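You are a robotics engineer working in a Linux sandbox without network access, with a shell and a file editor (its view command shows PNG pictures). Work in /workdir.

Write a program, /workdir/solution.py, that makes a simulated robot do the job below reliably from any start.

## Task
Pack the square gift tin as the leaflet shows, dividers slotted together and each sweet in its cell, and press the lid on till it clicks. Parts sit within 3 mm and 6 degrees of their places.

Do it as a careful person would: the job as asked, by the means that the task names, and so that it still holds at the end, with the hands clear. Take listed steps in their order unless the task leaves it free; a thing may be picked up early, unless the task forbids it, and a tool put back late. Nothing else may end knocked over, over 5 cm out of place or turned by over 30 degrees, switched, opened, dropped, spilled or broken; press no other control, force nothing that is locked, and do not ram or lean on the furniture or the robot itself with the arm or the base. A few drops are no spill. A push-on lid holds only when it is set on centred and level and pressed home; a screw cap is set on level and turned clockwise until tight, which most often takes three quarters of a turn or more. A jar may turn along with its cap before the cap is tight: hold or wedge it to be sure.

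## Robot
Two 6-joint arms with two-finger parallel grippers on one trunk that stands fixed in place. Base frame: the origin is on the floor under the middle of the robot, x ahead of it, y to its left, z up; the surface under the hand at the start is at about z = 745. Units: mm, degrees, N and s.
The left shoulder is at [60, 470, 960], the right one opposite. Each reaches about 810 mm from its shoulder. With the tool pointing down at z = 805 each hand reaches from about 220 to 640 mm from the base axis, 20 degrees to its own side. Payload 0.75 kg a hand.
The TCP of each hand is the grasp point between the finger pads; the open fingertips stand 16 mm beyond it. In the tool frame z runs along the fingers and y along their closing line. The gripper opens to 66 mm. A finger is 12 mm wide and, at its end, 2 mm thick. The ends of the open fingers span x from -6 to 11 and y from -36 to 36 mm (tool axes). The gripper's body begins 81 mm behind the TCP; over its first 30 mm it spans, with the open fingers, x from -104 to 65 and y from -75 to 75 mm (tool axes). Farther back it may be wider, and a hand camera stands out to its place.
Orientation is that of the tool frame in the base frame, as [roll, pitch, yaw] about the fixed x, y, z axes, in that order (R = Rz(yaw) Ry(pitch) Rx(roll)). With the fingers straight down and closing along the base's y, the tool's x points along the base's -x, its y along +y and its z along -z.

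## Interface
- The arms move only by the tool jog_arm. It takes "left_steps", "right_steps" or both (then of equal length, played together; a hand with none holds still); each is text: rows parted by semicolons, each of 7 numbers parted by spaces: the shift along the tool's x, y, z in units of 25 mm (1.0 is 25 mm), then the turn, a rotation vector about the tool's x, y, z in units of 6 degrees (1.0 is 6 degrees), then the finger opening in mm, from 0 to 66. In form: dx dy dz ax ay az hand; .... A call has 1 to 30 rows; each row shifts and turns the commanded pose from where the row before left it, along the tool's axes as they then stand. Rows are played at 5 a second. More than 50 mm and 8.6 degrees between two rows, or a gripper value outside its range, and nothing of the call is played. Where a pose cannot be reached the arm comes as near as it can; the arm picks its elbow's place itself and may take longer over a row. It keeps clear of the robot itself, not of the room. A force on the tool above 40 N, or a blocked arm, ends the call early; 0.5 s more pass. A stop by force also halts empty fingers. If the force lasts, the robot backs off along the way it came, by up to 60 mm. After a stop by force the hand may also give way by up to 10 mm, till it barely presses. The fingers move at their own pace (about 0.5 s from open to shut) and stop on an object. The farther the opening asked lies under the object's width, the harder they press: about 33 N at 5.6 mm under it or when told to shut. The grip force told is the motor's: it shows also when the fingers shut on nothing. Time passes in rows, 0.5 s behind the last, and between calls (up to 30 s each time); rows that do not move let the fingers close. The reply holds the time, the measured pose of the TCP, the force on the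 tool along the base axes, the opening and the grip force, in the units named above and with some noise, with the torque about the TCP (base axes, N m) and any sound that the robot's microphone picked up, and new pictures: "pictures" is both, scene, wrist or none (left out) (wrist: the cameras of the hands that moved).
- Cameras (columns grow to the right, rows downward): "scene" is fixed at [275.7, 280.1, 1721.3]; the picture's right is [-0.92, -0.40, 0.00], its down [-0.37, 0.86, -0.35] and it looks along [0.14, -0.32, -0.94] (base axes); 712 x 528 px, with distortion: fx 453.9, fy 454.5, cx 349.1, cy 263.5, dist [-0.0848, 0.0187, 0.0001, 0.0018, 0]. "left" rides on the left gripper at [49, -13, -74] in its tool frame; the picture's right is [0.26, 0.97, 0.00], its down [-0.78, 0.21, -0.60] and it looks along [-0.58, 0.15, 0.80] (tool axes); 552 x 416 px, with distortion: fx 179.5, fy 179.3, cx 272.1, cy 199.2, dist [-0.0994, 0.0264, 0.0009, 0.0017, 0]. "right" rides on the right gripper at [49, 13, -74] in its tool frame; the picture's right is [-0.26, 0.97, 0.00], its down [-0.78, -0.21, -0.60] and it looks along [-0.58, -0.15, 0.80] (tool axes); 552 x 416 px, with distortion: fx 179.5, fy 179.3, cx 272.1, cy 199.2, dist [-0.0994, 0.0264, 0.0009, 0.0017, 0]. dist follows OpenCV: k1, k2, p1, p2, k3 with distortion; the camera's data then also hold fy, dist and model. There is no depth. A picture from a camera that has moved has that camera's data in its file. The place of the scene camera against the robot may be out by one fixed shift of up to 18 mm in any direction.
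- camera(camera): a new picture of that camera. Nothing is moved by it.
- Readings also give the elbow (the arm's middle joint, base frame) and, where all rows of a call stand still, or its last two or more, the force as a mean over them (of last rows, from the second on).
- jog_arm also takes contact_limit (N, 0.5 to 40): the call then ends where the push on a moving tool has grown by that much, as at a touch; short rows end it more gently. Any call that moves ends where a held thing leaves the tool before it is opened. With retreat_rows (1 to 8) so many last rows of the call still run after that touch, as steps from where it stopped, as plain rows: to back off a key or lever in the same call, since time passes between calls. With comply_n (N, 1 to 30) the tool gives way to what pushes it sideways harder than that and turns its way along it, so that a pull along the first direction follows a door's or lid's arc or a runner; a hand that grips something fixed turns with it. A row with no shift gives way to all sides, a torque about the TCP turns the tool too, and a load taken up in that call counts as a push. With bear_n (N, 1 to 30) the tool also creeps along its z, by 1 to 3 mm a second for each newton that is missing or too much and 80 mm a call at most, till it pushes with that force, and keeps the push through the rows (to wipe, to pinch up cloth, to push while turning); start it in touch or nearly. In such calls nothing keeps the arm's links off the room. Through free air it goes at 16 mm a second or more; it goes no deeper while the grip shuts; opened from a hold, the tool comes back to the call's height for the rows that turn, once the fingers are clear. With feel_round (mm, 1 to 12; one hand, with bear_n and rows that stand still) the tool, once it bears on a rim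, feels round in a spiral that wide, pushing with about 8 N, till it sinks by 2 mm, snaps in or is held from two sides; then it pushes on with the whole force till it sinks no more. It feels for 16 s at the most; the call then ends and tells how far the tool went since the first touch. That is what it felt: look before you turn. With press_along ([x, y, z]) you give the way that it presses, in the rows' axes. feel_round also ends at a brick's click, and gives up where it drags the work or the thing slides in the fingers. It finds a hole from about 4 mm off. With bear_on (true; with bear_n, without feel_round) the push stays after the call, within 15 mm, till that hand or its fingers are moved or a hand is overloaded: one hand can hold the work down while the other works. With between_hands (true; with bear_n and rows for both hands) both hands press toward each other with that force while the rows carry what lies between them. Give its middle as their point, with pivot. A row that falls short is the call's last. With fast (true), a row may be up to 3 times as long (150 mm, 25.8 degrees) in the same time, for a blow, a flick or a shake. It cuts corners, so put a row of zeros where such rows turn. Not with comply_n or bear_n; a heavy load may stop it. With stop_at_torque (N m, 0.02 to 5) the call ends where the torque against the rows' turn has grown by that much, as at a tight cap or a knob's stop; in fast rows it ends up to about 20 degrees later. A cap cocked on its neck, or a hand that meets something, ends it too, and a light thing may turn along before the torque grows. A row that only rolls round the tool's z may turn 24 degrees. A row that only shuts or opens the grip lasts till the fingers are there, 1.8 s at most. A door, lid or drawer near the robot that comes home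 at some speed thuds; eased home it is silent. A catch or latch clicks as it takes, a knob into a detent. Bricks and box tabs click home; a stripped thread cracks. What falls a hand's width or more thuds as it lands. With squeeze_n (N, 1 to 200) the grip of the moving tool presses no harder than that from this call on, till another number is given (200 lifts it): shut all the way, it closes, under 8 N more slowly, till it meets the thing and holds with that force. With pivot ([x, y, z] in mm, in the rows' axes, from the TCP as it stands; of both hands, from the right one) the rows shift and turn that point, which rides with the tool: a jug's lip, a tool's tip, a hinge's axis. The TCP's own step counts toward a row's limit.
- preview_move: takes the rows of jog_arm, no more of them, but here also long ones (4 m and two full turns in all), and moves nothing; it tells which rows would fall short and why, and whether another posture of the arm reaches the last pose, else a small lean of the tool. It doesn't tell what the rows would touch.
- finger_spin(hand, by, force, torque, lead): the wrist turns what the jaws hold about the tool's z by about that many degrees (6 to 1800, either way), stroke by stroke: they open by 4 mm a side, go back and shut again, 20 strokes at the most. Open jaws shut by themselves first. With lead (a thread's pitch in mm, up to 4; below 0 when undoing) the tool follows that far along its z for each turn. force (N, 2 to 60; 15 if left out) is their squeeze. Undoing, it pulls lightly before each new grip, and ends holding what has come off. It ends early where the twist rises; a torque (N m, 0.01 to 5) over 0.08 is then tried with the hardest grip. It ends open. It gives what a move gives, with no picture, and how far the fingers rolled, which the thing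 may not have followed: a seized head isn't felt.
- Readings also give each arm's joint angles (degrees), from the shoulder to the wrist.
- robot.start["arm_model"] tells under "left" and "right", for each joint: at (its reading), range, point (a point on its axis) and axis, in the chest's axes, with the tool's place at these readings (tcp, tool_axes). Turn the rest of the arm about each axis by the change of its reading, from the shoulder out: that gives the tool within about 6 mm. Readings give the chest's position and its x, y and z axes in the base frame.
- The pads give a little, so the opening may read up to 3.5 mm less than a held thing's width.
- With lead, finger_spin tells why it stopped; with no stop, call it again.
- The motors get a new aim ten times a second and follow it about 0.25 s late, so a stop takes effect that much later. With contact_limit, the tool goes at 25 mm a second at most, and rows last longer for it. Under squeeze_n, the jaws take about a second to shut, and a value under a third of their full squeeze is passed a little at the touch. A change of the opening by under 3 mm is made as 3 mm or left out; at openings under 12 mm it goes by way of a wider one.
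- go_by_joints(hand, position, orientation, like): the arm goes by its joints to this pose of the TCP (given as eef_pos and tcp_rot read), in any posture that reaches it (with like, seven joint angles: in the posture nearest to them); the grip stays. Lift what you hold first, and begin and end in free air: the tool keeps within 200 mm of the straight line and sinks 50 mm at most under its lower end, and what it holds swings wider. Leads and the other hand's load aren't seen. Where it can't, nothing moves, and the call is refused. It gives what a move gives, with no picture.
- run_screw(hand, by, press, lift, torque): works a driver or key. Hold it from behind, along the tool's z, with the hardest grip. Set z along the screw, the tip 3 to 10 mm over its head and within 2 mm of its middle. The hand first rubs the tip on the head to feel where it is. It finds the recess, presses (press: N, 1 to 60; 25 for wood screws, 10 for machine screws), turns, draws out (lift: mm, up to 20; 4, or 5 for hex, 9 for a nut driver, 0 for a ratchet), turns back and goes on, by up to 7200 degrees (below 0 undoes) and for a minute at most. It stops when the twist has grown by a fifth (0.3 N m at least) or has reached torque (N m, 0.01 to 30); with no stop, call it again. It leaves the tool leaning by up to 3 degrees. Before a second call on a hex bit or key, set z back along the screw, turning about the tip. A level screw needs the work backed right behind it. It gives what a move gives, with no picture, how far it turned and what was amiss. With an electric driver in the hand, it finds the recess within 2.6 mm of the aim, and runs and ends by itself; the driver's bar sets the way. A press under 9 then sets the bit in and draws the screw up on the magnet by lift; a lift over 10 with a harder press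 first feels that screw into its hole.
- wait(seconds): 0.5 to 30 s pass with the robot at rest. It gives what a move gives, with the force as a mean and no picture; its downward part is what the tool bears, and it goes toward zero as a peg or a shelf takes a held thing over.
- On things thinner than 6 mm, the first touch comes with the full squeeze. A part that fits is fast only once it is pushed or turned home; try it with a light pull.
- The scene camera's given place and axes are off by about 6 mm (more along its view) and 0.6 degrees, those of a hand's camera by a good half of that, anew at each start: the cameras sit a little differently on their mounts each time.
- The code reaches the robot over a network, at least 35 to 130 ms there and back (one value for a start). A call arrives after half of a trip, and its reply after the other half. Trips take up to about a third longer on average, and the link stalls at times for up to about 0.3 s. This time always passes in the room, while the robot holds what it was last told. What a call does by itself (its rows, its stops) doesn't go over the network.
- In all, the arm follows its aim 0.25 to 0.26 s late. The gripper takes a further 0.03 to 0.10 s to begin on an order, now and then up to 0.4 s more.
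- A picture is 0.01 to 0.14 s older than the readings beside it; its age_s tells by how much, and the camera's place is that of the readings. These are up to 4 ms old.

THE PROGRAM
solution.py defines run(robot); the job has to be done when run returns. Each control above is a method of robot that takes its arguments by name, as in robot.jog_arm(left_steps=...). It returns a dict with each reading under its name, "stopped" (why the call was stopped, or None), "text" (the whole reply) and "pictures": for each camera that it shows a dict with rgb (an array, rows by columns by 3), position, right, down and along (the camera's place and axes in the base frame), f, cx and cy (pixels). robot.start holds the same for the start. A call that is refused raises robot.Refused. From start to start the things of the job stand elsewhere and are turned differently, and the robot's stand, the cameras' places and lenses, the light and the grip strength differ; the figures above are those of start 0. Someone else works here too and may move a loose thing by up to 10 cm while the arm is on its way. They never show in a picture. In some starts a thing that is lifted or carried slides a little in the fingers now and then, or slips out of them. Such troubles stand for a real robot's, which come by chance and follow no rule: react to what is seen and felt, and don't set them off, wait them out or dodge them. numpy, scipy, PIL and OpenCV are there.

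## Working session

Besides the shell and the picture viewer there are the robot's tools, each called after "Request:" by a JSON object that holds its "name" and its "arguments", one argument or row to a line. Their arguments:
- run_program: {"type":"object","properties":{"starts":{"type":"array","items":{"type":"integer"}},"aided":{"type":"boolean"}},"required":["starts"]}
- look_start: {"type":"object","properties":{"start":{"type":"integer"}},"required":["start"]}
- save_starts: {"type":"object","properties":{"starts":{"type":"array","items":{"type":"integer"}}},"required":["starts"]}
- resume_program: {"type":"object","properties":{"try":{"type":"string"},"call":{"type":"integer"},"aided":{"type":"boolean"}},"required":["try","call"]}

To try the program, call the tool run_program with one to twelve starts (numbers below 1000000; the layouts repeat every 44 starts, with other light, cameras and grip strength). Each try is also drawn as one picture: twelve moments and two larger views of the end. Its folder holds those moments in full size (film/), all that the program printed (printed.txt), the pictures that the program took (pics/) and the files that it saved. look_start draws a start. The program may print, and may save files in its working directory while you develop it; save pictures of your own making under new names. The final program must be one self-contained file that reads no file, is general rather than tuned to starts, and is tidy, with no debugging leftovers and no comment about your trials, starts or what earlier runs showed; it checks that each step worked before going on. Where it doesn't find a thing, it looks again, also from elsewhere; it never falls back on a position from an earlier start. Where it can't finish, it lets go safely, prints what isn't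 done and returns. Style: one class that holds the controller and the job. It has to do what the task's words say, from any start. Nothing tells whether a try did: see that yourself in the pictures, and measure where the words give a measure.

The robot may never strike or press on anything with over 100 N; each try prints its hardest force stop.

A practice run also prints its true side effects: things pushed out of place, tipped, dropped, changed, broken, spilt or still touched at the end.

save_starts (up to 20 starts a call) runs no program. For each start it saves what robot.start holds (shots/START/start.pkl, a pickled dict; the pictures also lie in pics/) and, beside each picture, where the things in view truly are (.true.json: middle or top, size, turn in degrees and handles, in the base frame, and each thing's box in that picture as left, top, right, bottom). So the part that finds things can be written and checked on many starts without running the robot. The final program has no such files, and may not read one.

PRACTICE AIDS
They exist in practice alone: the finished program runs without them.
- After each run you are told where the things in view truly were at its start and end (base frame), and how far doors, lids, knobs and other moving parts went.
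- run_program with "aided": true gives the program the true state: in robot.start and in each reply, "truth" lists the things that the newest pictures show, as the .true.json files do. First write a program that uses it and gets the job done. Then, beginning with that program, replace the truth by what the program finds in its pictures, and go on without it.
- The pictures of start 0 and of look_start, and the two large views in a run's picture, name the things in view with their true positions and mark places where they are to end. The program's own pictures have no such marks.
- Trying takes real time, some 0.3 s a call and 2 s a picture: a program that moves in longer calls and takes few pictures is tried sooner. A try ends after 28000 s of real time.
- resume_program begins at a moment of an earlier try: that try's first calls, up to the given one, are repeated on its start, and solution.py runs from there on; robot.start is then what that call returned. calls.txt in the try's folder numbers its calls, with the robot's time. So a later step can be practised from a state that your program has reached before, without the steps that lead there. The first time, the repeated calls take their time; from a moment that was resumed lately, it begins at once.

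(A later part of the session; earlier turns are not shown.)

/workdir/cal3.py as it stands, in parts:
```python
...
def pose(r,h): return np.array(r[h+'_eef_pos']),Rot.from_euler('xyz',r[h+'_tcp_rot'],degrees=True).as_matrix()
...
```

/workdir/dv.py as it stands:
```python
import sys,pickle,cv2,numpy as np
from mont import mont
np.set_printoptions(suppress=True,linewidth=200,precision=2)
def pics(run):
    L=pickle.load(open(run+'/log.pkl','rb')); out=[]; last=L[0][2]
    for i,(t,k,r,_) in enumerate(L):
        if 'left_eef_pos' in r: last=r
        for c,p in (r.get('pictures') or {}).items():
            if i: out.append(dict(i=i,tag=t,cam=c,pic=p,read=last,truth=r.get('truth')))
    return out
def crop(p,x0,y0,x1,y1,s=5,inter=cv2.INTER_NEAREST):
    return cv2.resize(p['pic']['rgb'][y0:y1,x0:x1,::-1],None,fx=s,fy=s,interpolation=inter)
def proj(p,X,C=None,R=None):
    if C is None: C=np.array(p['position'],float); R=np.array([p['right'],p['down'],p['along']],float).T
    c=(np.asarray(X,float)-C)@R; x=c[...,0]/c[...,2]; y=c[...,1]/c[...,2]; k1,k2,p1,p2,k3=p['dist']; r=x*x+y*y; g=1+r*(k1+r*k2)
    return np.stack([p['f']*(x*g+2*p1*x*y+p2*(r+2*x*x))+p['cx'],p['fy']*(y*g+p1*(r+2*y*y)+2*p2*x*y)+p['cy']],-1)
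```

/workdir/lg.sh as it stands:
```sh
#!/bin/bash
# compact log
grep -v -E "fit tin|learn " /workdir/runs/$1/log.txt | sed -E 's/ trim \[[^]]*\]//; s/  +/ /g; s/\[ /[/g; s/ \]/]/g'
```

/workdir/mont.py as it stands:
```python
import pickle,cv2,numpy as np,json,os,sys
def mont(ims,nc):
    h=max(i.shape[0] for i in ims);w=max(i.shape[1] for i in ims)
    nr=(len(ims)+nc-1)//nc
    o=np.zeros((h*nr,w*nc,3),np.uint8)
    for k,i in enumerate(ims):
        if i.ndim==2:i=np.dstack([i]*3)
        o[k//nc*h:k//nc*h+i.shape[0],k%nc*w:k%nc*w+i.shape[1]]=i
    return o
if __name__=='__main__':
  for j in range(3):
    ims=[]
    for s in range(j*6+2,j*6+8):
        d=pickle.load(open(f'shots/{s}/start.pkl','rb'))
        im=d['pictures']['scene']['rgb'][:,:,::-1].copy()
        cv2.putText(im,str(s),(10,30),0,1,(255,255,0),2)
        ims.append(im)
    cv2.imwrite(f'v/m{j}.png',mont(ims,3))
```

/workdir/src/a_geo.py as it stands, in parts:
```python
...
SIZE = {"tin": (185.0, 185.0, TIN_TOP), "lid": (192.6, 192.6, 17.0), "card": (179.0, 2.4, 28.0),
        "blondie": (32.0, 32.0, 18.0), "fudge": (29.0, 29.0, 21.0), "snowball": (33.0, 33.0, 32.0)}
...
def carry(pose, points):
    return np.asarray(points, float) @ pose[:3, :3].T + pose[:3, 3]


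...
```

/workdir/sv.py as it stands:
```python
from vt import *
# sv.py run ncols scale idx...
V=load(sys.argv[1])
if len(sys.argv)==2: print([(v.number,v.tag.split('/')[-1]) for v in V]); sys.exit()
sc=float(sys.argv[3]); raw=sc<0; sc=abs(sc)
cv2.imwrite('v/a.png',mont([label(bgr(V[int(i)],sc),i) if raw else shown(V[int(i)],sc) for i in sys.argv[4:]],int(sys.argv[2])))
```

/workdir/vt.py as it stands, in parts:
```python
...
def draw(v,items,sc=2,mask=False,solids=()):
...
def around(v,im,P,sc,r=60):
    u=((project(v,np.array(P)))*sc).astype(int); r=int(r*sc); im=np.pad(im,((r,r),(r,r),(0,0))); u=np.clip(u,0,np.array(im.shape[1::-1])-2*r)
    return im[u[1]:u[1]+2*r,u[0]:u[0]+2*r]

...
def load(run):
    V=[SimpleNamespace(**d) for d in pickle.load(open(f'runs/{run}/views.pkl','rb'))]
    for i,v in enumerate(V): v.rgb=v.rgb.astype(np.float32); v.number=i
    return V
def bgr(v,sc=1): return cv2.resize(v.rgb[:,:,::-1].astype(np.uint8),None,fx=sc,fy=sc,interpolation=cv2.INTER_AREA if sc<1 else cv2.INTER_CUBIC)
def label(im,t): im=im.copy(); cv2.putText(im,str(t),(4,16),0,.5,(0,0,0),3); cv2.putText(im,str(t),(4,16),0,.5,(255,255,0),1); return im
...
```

```bash
cd /workdir && cat vt.py; ./lg.sh 015_start0 | head -75 | cut -c1-170; python sv.py 015_start0 2 1.6 21 22 31 32
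```

```text
from dv import *
import json,time
exec(open('src/a_geo.py').read()+open('src/b_vis.py').read())
NM={'gift':'tin','lid':'lid','divider':'card','fudge':'fudge','snow':'snowball','blond':'blondie'}
def truths(things):
    out={}
    for t in things:
        k=[v for a,v in NM.items() if a in t['name']]
        if k: out.setdefault(k[0],[]).append(shift(*t['centre'][:2],t['foot_top_z'][0])@turn('z',t['yaw']))
    return out
def truth(s): return truths(json.load(open(f'shots/{s}/pics/000_scene.true.json'))['things'])
def calviews(s,tags):
    CAL=pickle.load(open('cal5.pkl','rb')); out=[]
    for e in pics(f'runs/006_start{s}'):
        if e['tag'] in tags:
            h=e['cam']; v=make_view(e['pic']); c=CAL[s,h]; M=np.eye(4); M[:3,3],M[:3,:3]=c['m']; sg=-1 if h=='left' else 1
            q=joints_for(h,v.pose@inverse(M))+c['x'][:6]*[sg,1,1,sg,1,sg]; M[:3,3],M[:3,:3]=c['true']; v.tool=tool_pose(h,q); v.raw=v.pose; v.pose=v.tool@M
            v.gap=e['read'][h+'_finger_gap']; v.hands=gripper(v.tool,v.gap); v.side=h; out.append(v)
    return out
def draw(v,items,sc=2,mask=False,solids=()):
    im=cv2.resize(v.rgb[:,:,::-1].astype(np.uint8),None,fx=sc,fy=sc,interpolation=cv2.INTER_CUBIC)
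    if mask:
        h,w=v.rgb.shape[:2]; g=np.stack(np.meshgrid(np.arange(w),np.arange(h)),-1).reshape(-1,1,2).astype(float)
        K=np.array([[v.focal[0],0,v.centre[0]],[0,v.focal[1],v.centre[1]],[0,0,1]]); u=cv2.undistortPoints(g,K,np.array(v.dist))[:,0]
        m=blocked(v.pose[:3,3],carry(v.pose,np.c_[u,np.ones(len(u))]*300),v.hands).reshape(h,w).astype(np.uint8)
        cv2.drawContours(im,cv2.findContours(cv2.resize(m,None,fx=sc,fy=sc),cv2.RETR_LIST,cv2.CHAIN_APPROX_NONE)[0],-1,(0,255,0),1)
    for it in items:
        k,p=it[:2]; col=it[2] if len(it)>2 else (255,255,0)
        for e in EDGES[k](carry(inverse(p),v.pose[:3,3])):
            X=carry(p,e[1]); X=X[~blocked(v.pose[:3,3],X,[*v.hands,*solids] if k!='finger' else [])]
            for u in project(v,X):
                if abs(u).max()<2000: cv2.circle(im,tuple(np.round(((u+.5)*sc-.5)*16).astype(int).tolist()),14,col,-1,cv2.LINE_AA,4)
    return im
def around(v,im,P,sc,r=60):
    u=((project(v,np.array(P)))*sc).astype(int); r=int(r*sc); im=np.pad(im,((r,r),(r,r),(0,0))); u=np.clip(u,0,np.array(im.shape[1::-1])-2*r)
    return im[u[1]:u[1]+2*r,u[0]:u[0]+2*r]

def rect(v,pose,xr,yr,res=4,grid=10):
    xs=np.arange(xr[0],xr[1],1/res);ys=np.arange(yr[1],yr[0],-1/res)
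    G=np.stack(np.meshgrid(xs,ys,[0]),-1)[:,:,0]
    im=cv2.remap(v.rgb,project(v,carry(pose,G)).astype(np.float32),None,cv2.INTER_CUBIC).clip(0,255).astype(np.uint8)[:,:,::-1].copy()
    if grid:
        for x in range(-300,300,grid):
            for y in range(-300,300,grid):
                cv2.circle(im,(int(round((x-xr[0])*res)),int(round((yr[1]-y)*res))),2 if x==0 or y==0 else 1,(255,255,0),-1)
    return im

def load(run):
    V=[SimpleNamespace(**d) for d in pickle.load(open(f'runs/{run}/views.pkl','rb'))]
    for i,v in enumerate(V): v.rgb=v.rgb.astype(np.float32); v.number=i
    return V
def bgr(v,sc=1): return cv2.resize(v.rgb[:,:,::-1].astype(np.uint8),None,fx=sc,fy=sc,interpolation=cv2.INTER_AREA if sc<1 else cv2.INTER_CUBIC)
def label(im,t): im=im.copy(); cv2.putText(im,str(t),(4,16),0,.5,(0,0,0),3); cv2.putText(im,str(t),(4,16),0,.5,(255,255,0),1); return im
S8=[1, 6, 11, 15, 18, 19, 20, 26, 2, 13, 27, 30]
def shown(v,sc=1,mask=False,guess=False,kinds=None):
    it=[(k,v.pose@g,(255,0,255)) for k,p,g in v.fits if guess and (not kinds or k in kinds)]+[(k,v.pose@p) for k,p,g in v.fits if not kinds or k in kinds]
    return label(draw(v,it,sc,mask),'%d #%d %s'%(v.number,v.call,v.tag))
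SNAP 187 ('card', array([-30., 0., 4.])) t 342
 #3 fingers l (0,) {} 0.0 24.1
 #4 move r [360. -430. 1000.] miss [-1.2 -0.7 0.3] F [-0.5, 0.2, -1.2] gap 0.0
 #5 move l [372.5 -54.4 845.] miss [-0.9 0.4 -4.3] F [4.8, -9.1, 0.3] gap 0.0
 #6 move l [414.1 292.9 984.8] miss [2.8 -0.9 -0.7] F [3.8, -1.4, -0.2] gap 0.0
 fit card [0] at [403.3 292. 752.7] 109.6 d [-2.9 0.1 -0.3 -0.1 -0. 1.6] n 79 0.99
 fit card [0] at [366.1 279. 752.8] 109.6 d [-2.5 -0.1 -0.2 0. -0. -1.4] n 78 0.97
 stock [('card', [403.0, 292.0], 110, 0.52), ('card', [366.0, 279.0], 110, 0.42)]
 PICK left card [366. 279.] [-30. 0.] cost 5.2 lean 12 roll 0 0 yaw -70 turn -180
 #8 fingers l (48,) {} 48.2 0.1
 #9 move l [366.1 279. 845.] miss [1.5 -2.4 -0.4] F [0.9, -1.7, -1.3] gap 48.2
 #10 move l [366.1 279. 835.8] miss [0.1 -0.3 -0.6] F [-2.1, 1.4, -0.2] gap 48.2
 fit card [1] at [366.8 280.1 752.8] 109.5 d [0.8 -1. -0. 0. -0. -0.1] n 56 0.95
 #12 fingers l (18.4,) {} 18.2 0.1
 #13 move l [366.8 280.1 787.8] miss [0.8 -1. 1.2] F [0.7, 0.1, 0.8] gap 18.2
 fit card [2] at [366.8 280.1 752.8] 109.5 d [-0.1 -0.1 0. -0. -0. 0.] n 44 0.77
 #15 move l [366.8 280.1 766.8] miss [0.7 0.3 -0.5] F [2.2, -0.9, -0.9] gap 18.2
 #16 fingers l (0,) {} 1.5 33.3
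 #16 fingers r (0,) {} 0.0 26.4
 #17 move r [317.3 -230.3 878.1] miss [-0.9 -0.2 -0.2] F [0.6, -1.0, 0.3] gap 0.0
 #18 move l [367.5 280.2 828.6] miss [-0.7 1. -1.1] F [0.2, -0.4, -1.6] gap 1.5
 #19 move l [405.6 -32.4 828.5] miss [-0.4 -1.8 -0.5] F [4.0, -6.2, 0.6] gap 1.5
 fit card [3, 4] at [405.4 -35.4 813.2] -101.4 d [1.5 0.5 -1.2 0.2 1.5 0.2] n 62 0.84
 follow card in tin [-29.49 1.9 68.04] [0.34 1.41 89.82] tip [-1.52 -0.45 14.77]
 #22 move l [405.6 -34.8 825.1] miss [1. -0.5 -1.] F [-3.5, 2.6, -0.5] gap 1.5
 fit card [5, 6] at [406.8 -35.2 810.] -101.4 d [-2.6 -0.3 0.7 0. -0.5 -0.2] n 66 0.87
 follow card in tin [-30.84 1.92 65.2] [-0.06 -4.74 89.93] tip [1.25 -0.19 14.04]
 #25 move l [405.6 -36.1 813.1] miss [2.2 -0.8 -1.4] F [1.8, -3.1, -1.4] gap 1.5
 #26 move l [405.6 -36.1 813.1] miss [1.3 0.4 -2.7] F [1.7, -2.7, -1.0] gap 1.5
 #27 move l [405.6 -36.1 813.1] miss [1.1 0.5 -2.4] F [-0.9, 1.2, -1.4] gap 1.5
 #28 move l [405.6 -36.1 813.1] miss [0.9 0.1 0.2] F [6.1, -6.5, -1.0] gap 1.5
 #29 move l [406.4 -31.7 812.1] miss [-1.2 -0.5 1.6] F [4.6, -5.1, 0.0] gap 1.5
 #30 move l [406.9 -29.7 801.1] miss [-1.4 -1.3 0.9] F [-0.5, -0.5, -1.4] gap 1.5
 fit card [7, 8] at [405.6 -30.6 788.7] -101.5 d [-0.1 -0.1 0.8 -0.2 -1.1 -0.1] n 58 0.88
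 follow card in tin [-28.62 -1.14 43.74] [-0.26 -5.07 89.66] tip [1.57 -0.1 13.19]
 #33 move l [406.3 -33.5 797.2] miss [0.5 0.9 -1.] F [6.0, -7.7, -1.4] gap 1.5
 #34 move l [406.3 -33.5 797.2] miss [0.4 0.3 0.7] F [2.1, -2.3, -0.5] gap 1.5
 fit card [9, 10] at [407.3 -31.7 784.6] -101.1 d [0. 0.1 -0.1 0.2 0.3 0.2] n 63 0.97
 follow card in tin [-30.18 -1.13 39.57] [0.15 0.18 90.1] tip [1.48 -0.18 13.32]
 OFFSET card [-30. 0. 4.] [-1.13 0.18 35.57 0.15 0.18 0.1]
 #37 move l [406.4 -34.2 778.4] miss [-1.4 1.8 -2.8] F [0.2, 0.7, -2.1] gap 1.5
 fit card [11, 12] at [405.2 -30.8 761.8] -100.9 d [-0. -0.2 -0.5 0.2 1.3 0.2] n 43 0.86
 follow card in tin [-28.2 -1.47 16.88] [-0.41 1.71 90.32] tip [1.18 0.07 13.83]
 #40 move l [406.5 -33.8 758.8] miss [1.7 -1.7 5.] F [1.6, -1.3, 1.7] gap 1.5
 fit card [13, 14] at [408.3 -34.4 750.] -101.3 d [0. -0.1 0.1 -0.4 2.8 -0.2] n 37 0.90
 follow card in tin [-30.17 -1.75 4.94] [-0.47 2.41 90.13] tip [0.51 0.05 13.79]
 OFFSET card [-30. 0. 4.] [-1.75 0.17 0.94 -0.48 2.41 0.14]
 #43 move l [408.2 -35.5 761.8] miss [1. -0.8 4.4] F [-3.9, 5.8, 0.2] gap 1.5
 #44 fingers l (13.5,) {} 13.5 0.0
 #45 move l [409.4 -37.5 815.] miss [0.5 -1.4 2.3] F [3.8, -3.7, -0.3] gap 13.5
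SNAP 230 ('card', array([30., 0., 4.])) t 406
 PICK left card [403. 292.] [30. 0.] cost 2.0 lean 4 roll 0 0 yaw -70 turn -180
 #46 move r [360. -430. 1000.] miss [-1.3 -0.5 1.2] F [0.0, 0.2, -0.4] gap 0.0
 #47 fingers l (48,) {} 47.5 0.1
 #48 move l [409.2 -38.9 845.] miss [0.1 -0.6 1.8] F [-4.1, 6.0, -0.7] gap 47.5
 #49 move l [403.3 292. 845.] miss [0.5 0.9 0.5] F [4.4, -1.2, -0.4] gap 47.5
 #50 move l [403.3 292. 835.7] miss [-1.7 0.1 0.7] F [1.1, -0.4, 0.0] gap 47.5
 fit card [15] at [403.7 293.4 752.7] 109.5 d [1.1 -0.8 -0. -0. -0. -0.1] n 60 0.92
 #52 fingers l (18.4,) {} 18.5 0.0
 #53 move l [403.7 293.4 787.7] miss [-3.4 -0.8 -0.4] F [-0.7, -0.4, -0.7] gap 18.5
 #54 move l [403.7 293.4 787.7] miss [-3.3 0.2 -0.5] F [2.0, -1.4, -0.4] gap 18.5
 #55 move l [403.7 293.4 787.7] miss [-1.9 0.5 -0.2] F [0.0, 1.6, -0.5] gap 18.5
 #56 move l [403.7 293.4 787.7] miss [-1.4 0.3 0.3] F [-0.4, 0.8, -1.4] gap 18.5
 fit card [16] at [404.1 293.1 752.7] 109.6 d [-0.4 -0.3 0. 0. -0. 0.1] n 49 0.80
 #58 move l [404.1 293.1 766.7] miss [-0.5 -0.1 -0.] F [3.3, -0.1, -1.4] gap 18.5
 #59 fingers l (0,) {} 1.5 32.9
 #59 fingers r (0,) {} 0.0 25.4
 #60 move r [310.2 -263.4 877.] miss [-0.7 0.2 -0.2] F [-0.4, -0.5, -0.8] gap 0.0
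 #61 move l [403.5 293.3 829.] miss [-0.6 0.1 -1.2] F [-0.1, -0.1, -1.7] gap 1.5
 #62 move l [348.7 -24. 828.8] miss [-1.6 -0.5 -0.] F [1.7, -3.7, -0.5] gap 1.5
 fit card [17, 18] at [347.1 -21.7 814.5] -102.2 d [-2.8 -0.6 -0.4 0.3 -0.6 -0.4] n 53 0.84
 follow card in tin [31.2 -0.7 70.59] [-0.02 -0.6 88.91] tip [2.77 0.68 14.32]
 #65 move l [347.7 -28.2 823.6] miss [-0.2 -0.1 0.4] F [1.9, -4.0, -0.4] gap 1.5
 fit card [19, 20] at [348. -24.9 810.2] -100.3 d [-1.6 0.4 0.8 0.4 3.3 0.7] n 50 0.86
 follow card in tin [30.66 1.8 66.] [0.63 -0.81 90.41] tip [3.6 0.37 13.73]
```

View /workdir/v/a.png

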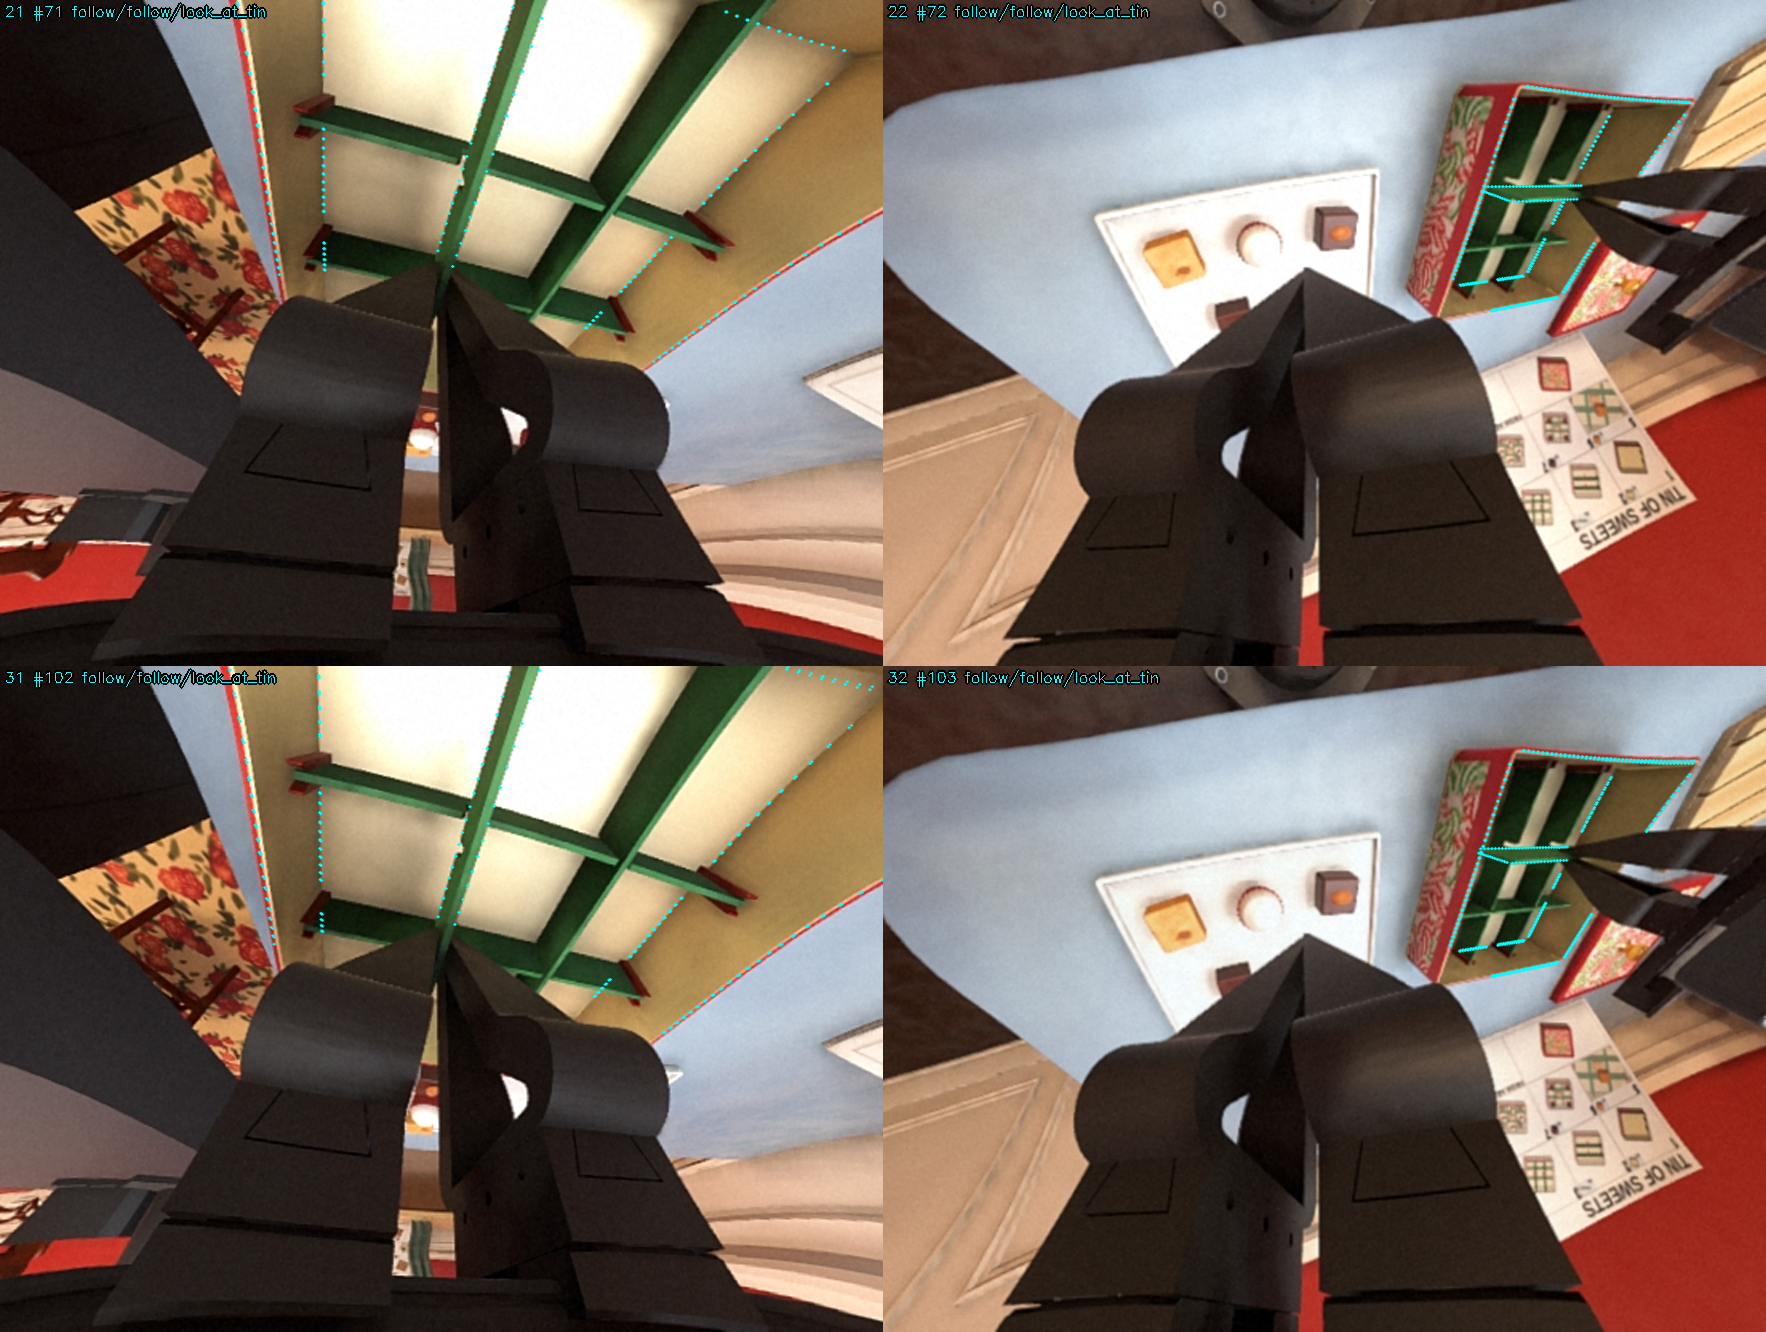

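```bash
cd /workdir && cat > zv.py <<'E'
from vt import *
# zv.py run ncols scale radius idx...   zoom round the last fitted thing
V=load(sys.argv[1]); sc=float(sys.argv[3]); raw=sc<0; sc=abs(sc); r=int(sys.argv[4]); out=[]
for i in sys.argv[5:]:
    v=V[int(i)]; k,p,g=v.fits[-1]; P=carry(v.pose@p,(0,0,SIZE[k][2]/2))
    im=bgr(v,sc) if raw else draw(v,[(k,v.pose@p)],sc)
    out.append(label(around(v,im,P,sc,r),'%s #%d %s'%(i,v.call,v.tag.split('/')[-2])))
cv2.imwrite('v/a.png',mont(out,int(sys.argv[2])))
E
python zv.py 015_start0 4 2.5 80 18 20 22 24 30 32 40 42
```

```text
(no output)
```

View /workdir/v/a.png

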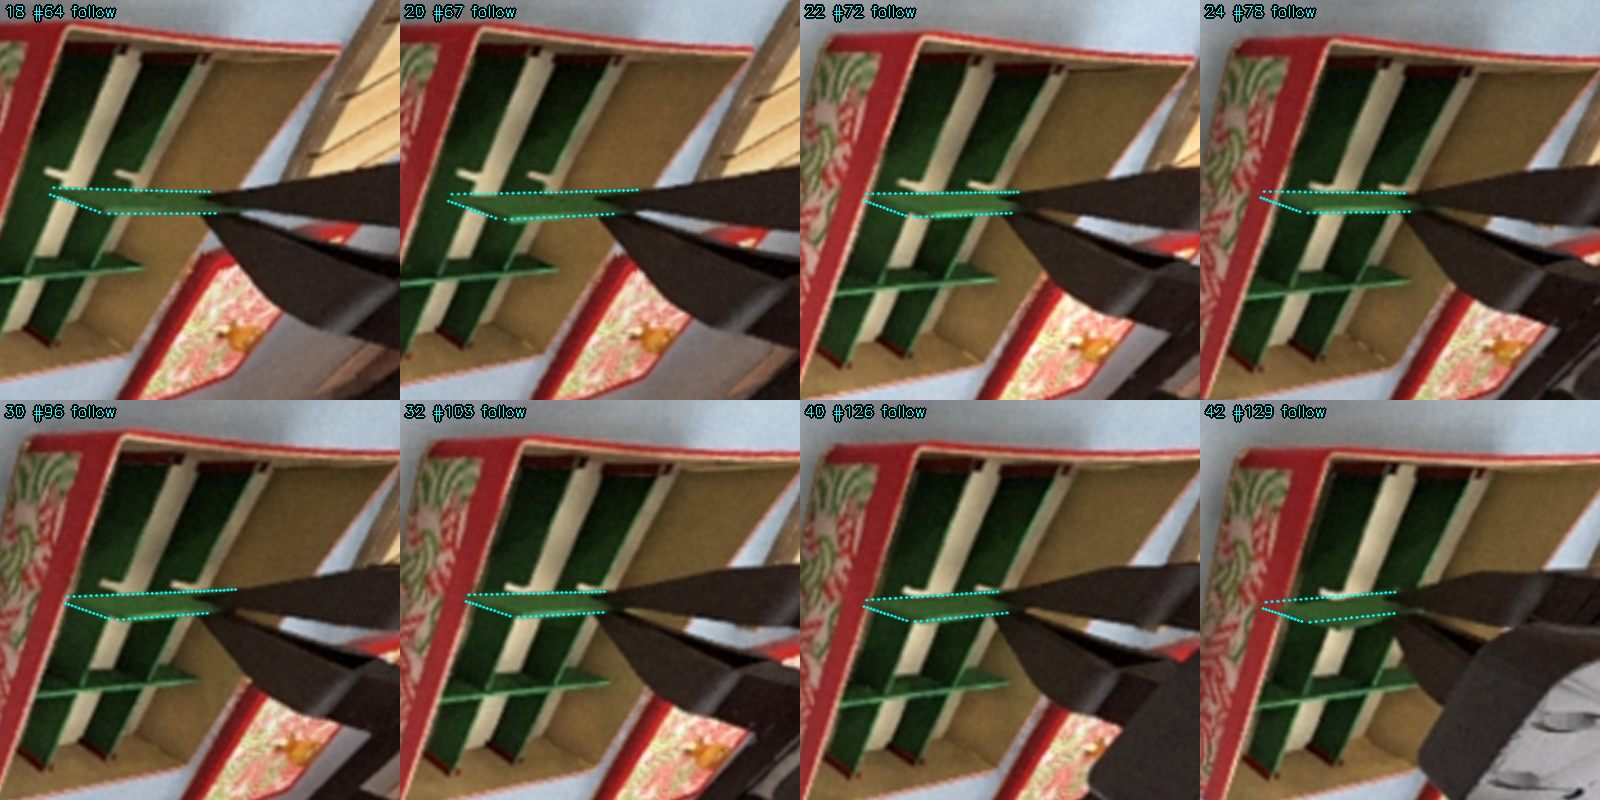

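```bash
cd /workdir && python - <<'E'
import json
for s in range(0,32):
    T=json.load(open(f'shots/{s}/pics/000_scene.true.json'))['things']
    if s==0: print([t['name'] for t in T]); print([t for t in T if 'leaf' in t['name'] or 'stand' in t['name']])
    f=lambda k:[(round(t['centre'][0]),round(t['centre'][1]),round(t['yaw'])) for t in T if k in t['name']]
    print(s,'tin',f('gift'),'lid',f('lid'),'leaf',f('leaf'),'cards',f('divider')[::3], 'tray',f('tray'))
E
```

```text
['square gift tin', 'card divider', 'card divider', 'card divider', 'card divider', 'pecan fudge square', 'pecan fudge square', 'pecan fudge square', 'pecan fudge square', 'snowball cookie', 'snowball cookie', 'snowball cookie', 'snowball cookie', 'blondie square', 'blondie square', 'square tin lid']
[]
0 tin [(523, 1, -34)] lid [(565, 267, -93)] leaf [] cards [(297, 256, -70), (410, 297, -70)] tray []Traceback (most recent call last):
  File "<stdin>", line 3, in <module>
FileNotFoundError: [Errno 2] No such file or directory: 'shots/1/pics/000_scene.true.json'
```

```bash
cd /workdir && ls runs/015_start0 runs/015_start0/film
```

```text
runs/015_start0:
calls.txt
film
film.png
log.txt
pics
plays.pkl
printed.txt
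snap187.pkl
snap230.pkl
snap264.pkl
snap289.pkl
snap315.pkl
solution.py
views.pkl

runs/015_start0/film:
00_341s.png
01_360s.png
02_360s.png
03_381s.png
04_401s.png
05_423s.png
06_423s.png
07_447s.png
08_472s.png
09_498s.png
10_498s.png
11_515s.png
```

```bash
cd /workdir && python - <<'E'
import json,os
for s in range(0,32):
    p=f'shots/{s}/pics/000_scene.true.json'
    if not os.path.exists(p): continue
    T=json.load(open(p))['things']
    f=lambda k:[(round(t['centre'][0]),round(t['centre'][1]),round(t['yaw'])) for t in T if k in t['name']]
    import numpy as np
    sw=np.array(f('fudge')+f('snow')+f('blond'))
    print(s,'tin',f('gift'),'lid',f('lid'),'cards',f('divider')[::3], 'sweets',sw[:,:2].min(0) if len(sw) else '',sw[:,:2].max(0) if len(sw) else '')
E
python - <<'E'
import cv2,numpy as np
ims=[cv2.imread(f'/workdir/shots/{s}/pics/000_scene.png') for s in (0,4,9,12)]
cv2.imwrite('/workdir/v/a.png',np.vstack([np.hstack(ims[:2]),np.hstack(ims[2:])]))
E
```

```text
0 tin [(523, 1, -34)] lid [(565, 267, -93)] cards [(297, 256, -70), (410, 297, -70)] sweets [ 351 -340] [ 549 -211]
2 tin [(470, 125, -92)] lid [(698, 428, -160)] cards [(346, 359, -106), (461, 325, -106)] sweets [ 331 -219] [542 -64]
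3 tin [(491, 98, 36)] lid [(656, 379, 165)] cards [(335, 415, -119), (440, 357, -119)] sweets [ 373 -314] [ 584 -160]
4 tin [(474, 56, 1)] lid [(661, 310, -93)] cards [(402, 268, -80), (520, 289, -80)] sweets [ 418 -272] [ 627 -123]
5 tin [(454, 76, -14)] lid [(550, 316, -90)] cards [(281, 309, -84), (400, 323, -84)] sweets [ 378 -280] [ 587 -132]
7 tin [(522, 40, -80)] lid [(595, 323, -80)] cards [(312, 281, -101), (429, 258, -101)] sweets [ 397 -337] [ 593 -212]
8 tin [(504, 65, -84)] lid [(645, 407, -90)] cards [(306, 340, -101), (424, 318, -101)] sweets [ 384 -303] [ 587 -165]
9 tin [(427, -123, -91)] lid [(543, 119, -88)] cards [(287, 194, -87), (407, 201, -87)] sweets [ 410 -440] [ 609 -310]
10 tin [(550, 34, -63)] lid [(651, 330, -94)] cards [(396, 319, -93), (515, 312, -93)] sweets [ 485 -317] [ 681 -192]
12 tin [(526, 68, -143)] lid [(707, 372, 78)] cards [(403, 377, -88), (523, 382, -88)] sweets [ 420 -280] [ 619 -149]
13 tin [(405, 129, -32)] lid [(564, 390, -83)] cards [(287, 413, -96), (406, 400, -96)] sweets [ 334 -236] [546 -76]
14 tin [(487, 45, 17)] lid [(592, 370, 21)] cards [(297, 326, -109), (411, 287, -109)] sweets [ 340 -320] [ 549 -170]
16 tin [(422, -1, -98)] lid [(597, 381, 98)] cards [(280, 244, -76), (396, 274, -76)] sweets [ 313 -354] [ 518 -214]
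17 tin [(439, 81, 30)] lid [(609, 346, -101)] cards [(302, 368, -101), (419, 344, -101)] sweets [ 335 -282] [ 547 -125]
21 tin [(529, 118, -169)] lid [(615, 394, -87)] cards [(352, 418, -83), (471, 433, -83)] sweets [ 413 -276] [ 626 -117]
22 tin [(518, -16, -5)] lid [(558, 235, -87)] cards [(284, 259, -96), (404, 247, -96)] sweets [ 404 -329] [ 607 -192]
23 tin [(472, -8, -101)] lid [(570, 216, -88)] cards [(312, 241, -98), (431, 225, -98)] sweets [ 389 -321] [ 595 -180]
24 tin [(474, 64, 40)] lid [(632, 328, 81)] cards [(349, 304, -90), (469, 304, -90)] sweets [ 425 -323] [ 620 -198]
25 tin [(431, -28, -72)] lid [(565, 249, -95)] cards [(302, 208, -85), (422, 218, -85)] sweets [ 363 -399] [ 576 -240]
27 tin [(582, -52, -153)] lid [(647, 265, -88)] cards [(365, 239, -88), (485, 243, -88)] sweets [ 362 -378] [ 566 -239]
28 tin [(520, 26, -43)] lid [(603, 283, -92)] cards [(339, 315, -85), (459, 326, -85)] sweets [ 421 -299] [ 617 -172]
29 tin [(416, 98, -106)] lid [(713, 378, 62)] cards [(321, 365, -80), (439, 387, -80)] sweets [ 327 -317] [ 540 -155]
30 tin [(540, -2, 168)] lid [(596, 265, -90)] cards [(344, 253, -82), (463, 270, -82)] sweets [ 391 -372] [ 600 -223]
31 tin [(435, 14, 100)] lid [(571, 259, -91)] cards [(304, 270, -108), (419, 234, -108)] sweets [ 366 -320] [ 565 -189]
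```

View /workdir/v/a.png

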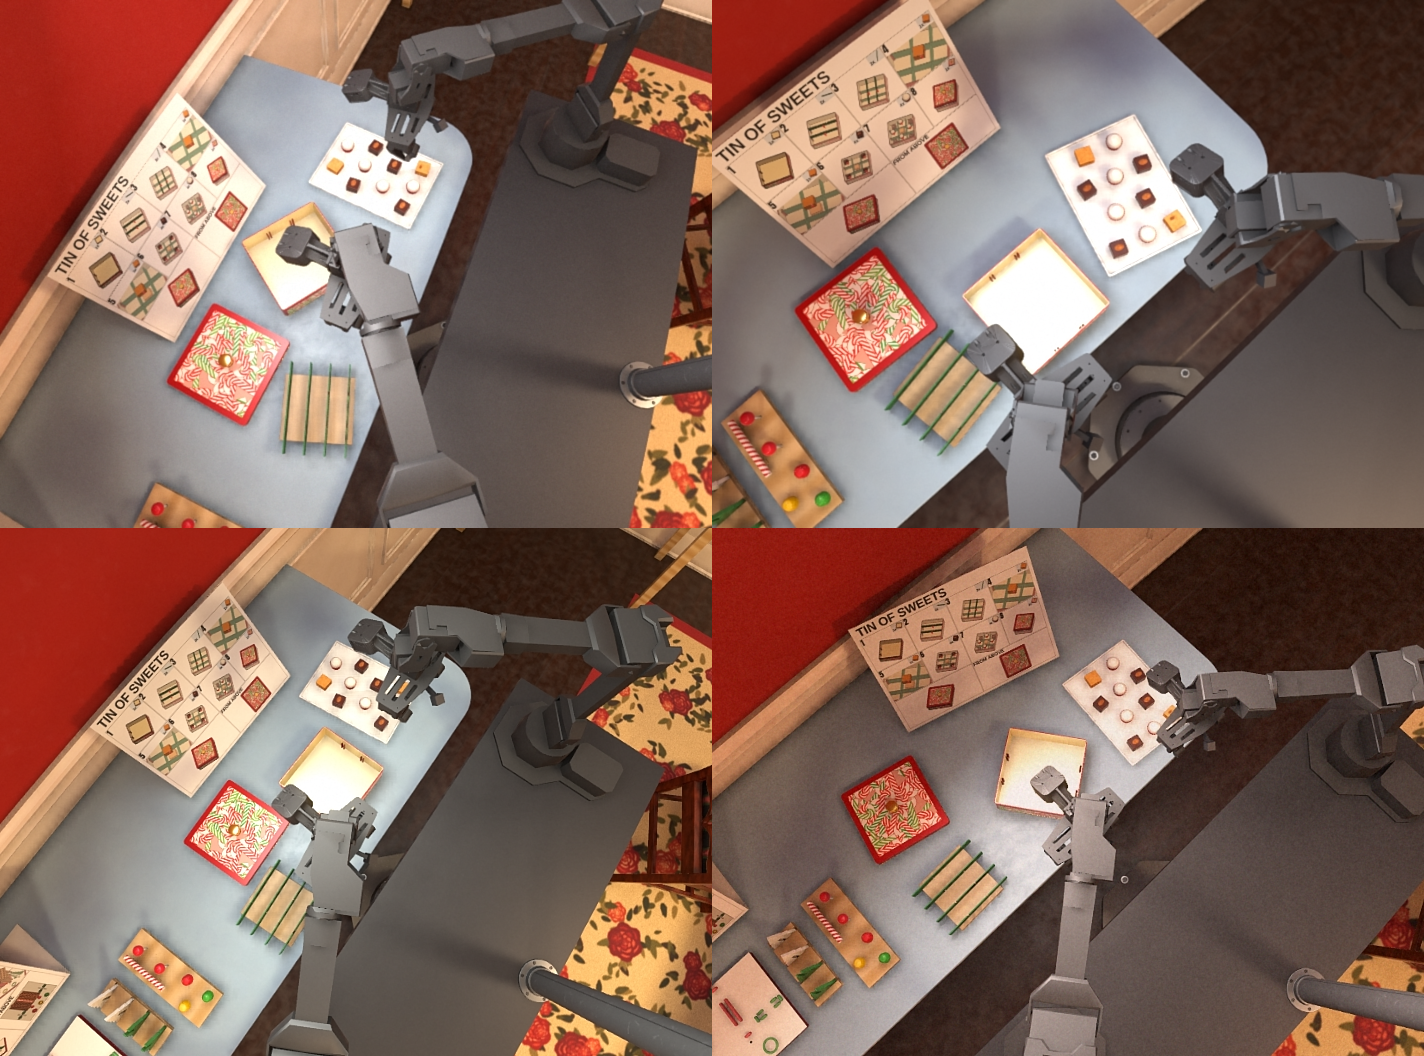

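```bash
cd /workdir && cat t10.py; cat dv.py | head -30
```

```text
from vt import *
exec(open('src/c_plan.py').read()); exec(open('src/d_ctl.py').read().split('class ')[0])
def d(w,kind=None,tin=None,place=None):
    if not w: return '--'
    s='%s%d'%('' if w.side==(LEFT if kind in('card','lid') else RIGHT) else w.side[0].upper(),round(np.degrees(np.arcsin(-w.grip[2,0]))))
    if kind in('fudge','blondie','snowball'):
        s+='/%.0f'%finger_room(place@w.put@w.grip,HOLDS[kind].width+LET_GO,place)
        if kind=='fudge' and abs(wrap(yaw_of(w.take)-yaw_of(w.put),180))>1: s+='x'
    if w.cost>25: s+='!'
    return s
for s in map(int,sys.argv[1:]):
    if s in (1,6,11,15,18,19,20,26): continue
    T=truth(s)
    if len(T.get('card',[]))<3 or 'tin' not in T or 'lid' not in T: continue
    tin=T['tin'][0]; pts=[border(T['lid'][0],194,194)]+[border(c,182,24) for c in T['card']]
    sw=[p[:2,3] for k in('fudge','blondie','snowball') for p in T.get(k,[])]
    if len(sw)<6: continue
    m,sz,a=cv2.minAreaRect(np.float32(sw)); pts.append(border(shift(*m,TABLE)@turn('z',a),sz[0]+82,sz[1]+82)); pts=np.concatenate(pts)
    edge=np.r_[pts,border(tin,186,186)][:,0].min()-5
    spot=next(tin_spots(tin,pts,edge)); o='%d (%d,%d)->(%d,%d,%d)'%(s,*tin[:2,3],*spot[:2,3],wrap(yaw_of(spot),180))
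    def best(kind,p,t): return min([w for w in (plan(h,kind,p,t,spot) for h in (LEFT,RIGHT) if np.linalg.norm((p[:3,3]-shoulder(h))[:2])<760) if w],key=lambda w:w.cost,default=None)
    for kind,places in LEAFLET+[('lid',[shift(z=40)])]:
        o+=' '+kind[0]+':'
        for place in sorted(places,key=lambda place:-np.linalg.norm((spot@place)[:3,3]-shoulder(RIGHT))):
            if not T.get(kind): continue
            T[kind].sort(key=lambda p:-p[0,3] if kind=='card' else np.linalg.norm(p[:3,3]-shoulder(RIGHT))); p=T[kind].pop()
            o+=d(best(kind,p,spot@place),kind,spot,place)+' '
    print(o,flush=True)
import sys,pickle,cv2,numpy as np
from mont import mont
np.set_printoptions(suppress=True,linewidth=200,precision=2)
def pics(run):
    L=pickle.load(open(run+'/log.pkl','rb')); out=[]; last=L[0][2]
    for i,(t,k,r,_) in enumerate(L):
        if 'left_eef_pos' in r: last=r
        for c,p in (r.get('pictures') or {}).items():
            if i: out.append(dict(i=i,tag=t,cam=c,pic=p,read=last,truth=r.get('truth')))
    return out
def crop(p,x0,y0,x1,y1,s=5,inter=cv2.INTER_NEAREST):
    return cv2.resize(p['pic']['rgb'][y0:y1,x0:x1,::-1],None,fx=s,fy=s,interpolation=inter)
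def proj(p,X,C=None,R=None):
    if C is None: C=np.array(p['position'],float); R=np.array([p['right'],p['down'],p['along']],float).T
    c=(np.asarray(X,float)-C)@R; x=c[...,0]/c[...,2]; y=c[...,1]/c[...,2]; k1,k2,p1,p2,k3=p['dist']; r=x*x+y*y; g=1+r*(k1+r*k2)
    return np.stack([p['f']*(x*g+2*p1*x*y+p2*(r+2*x*x))+p['cx'],p['fy']*(y*g+p1*(r+2*y*y)+2*p2*x*y)+p['cy']],-1)
```

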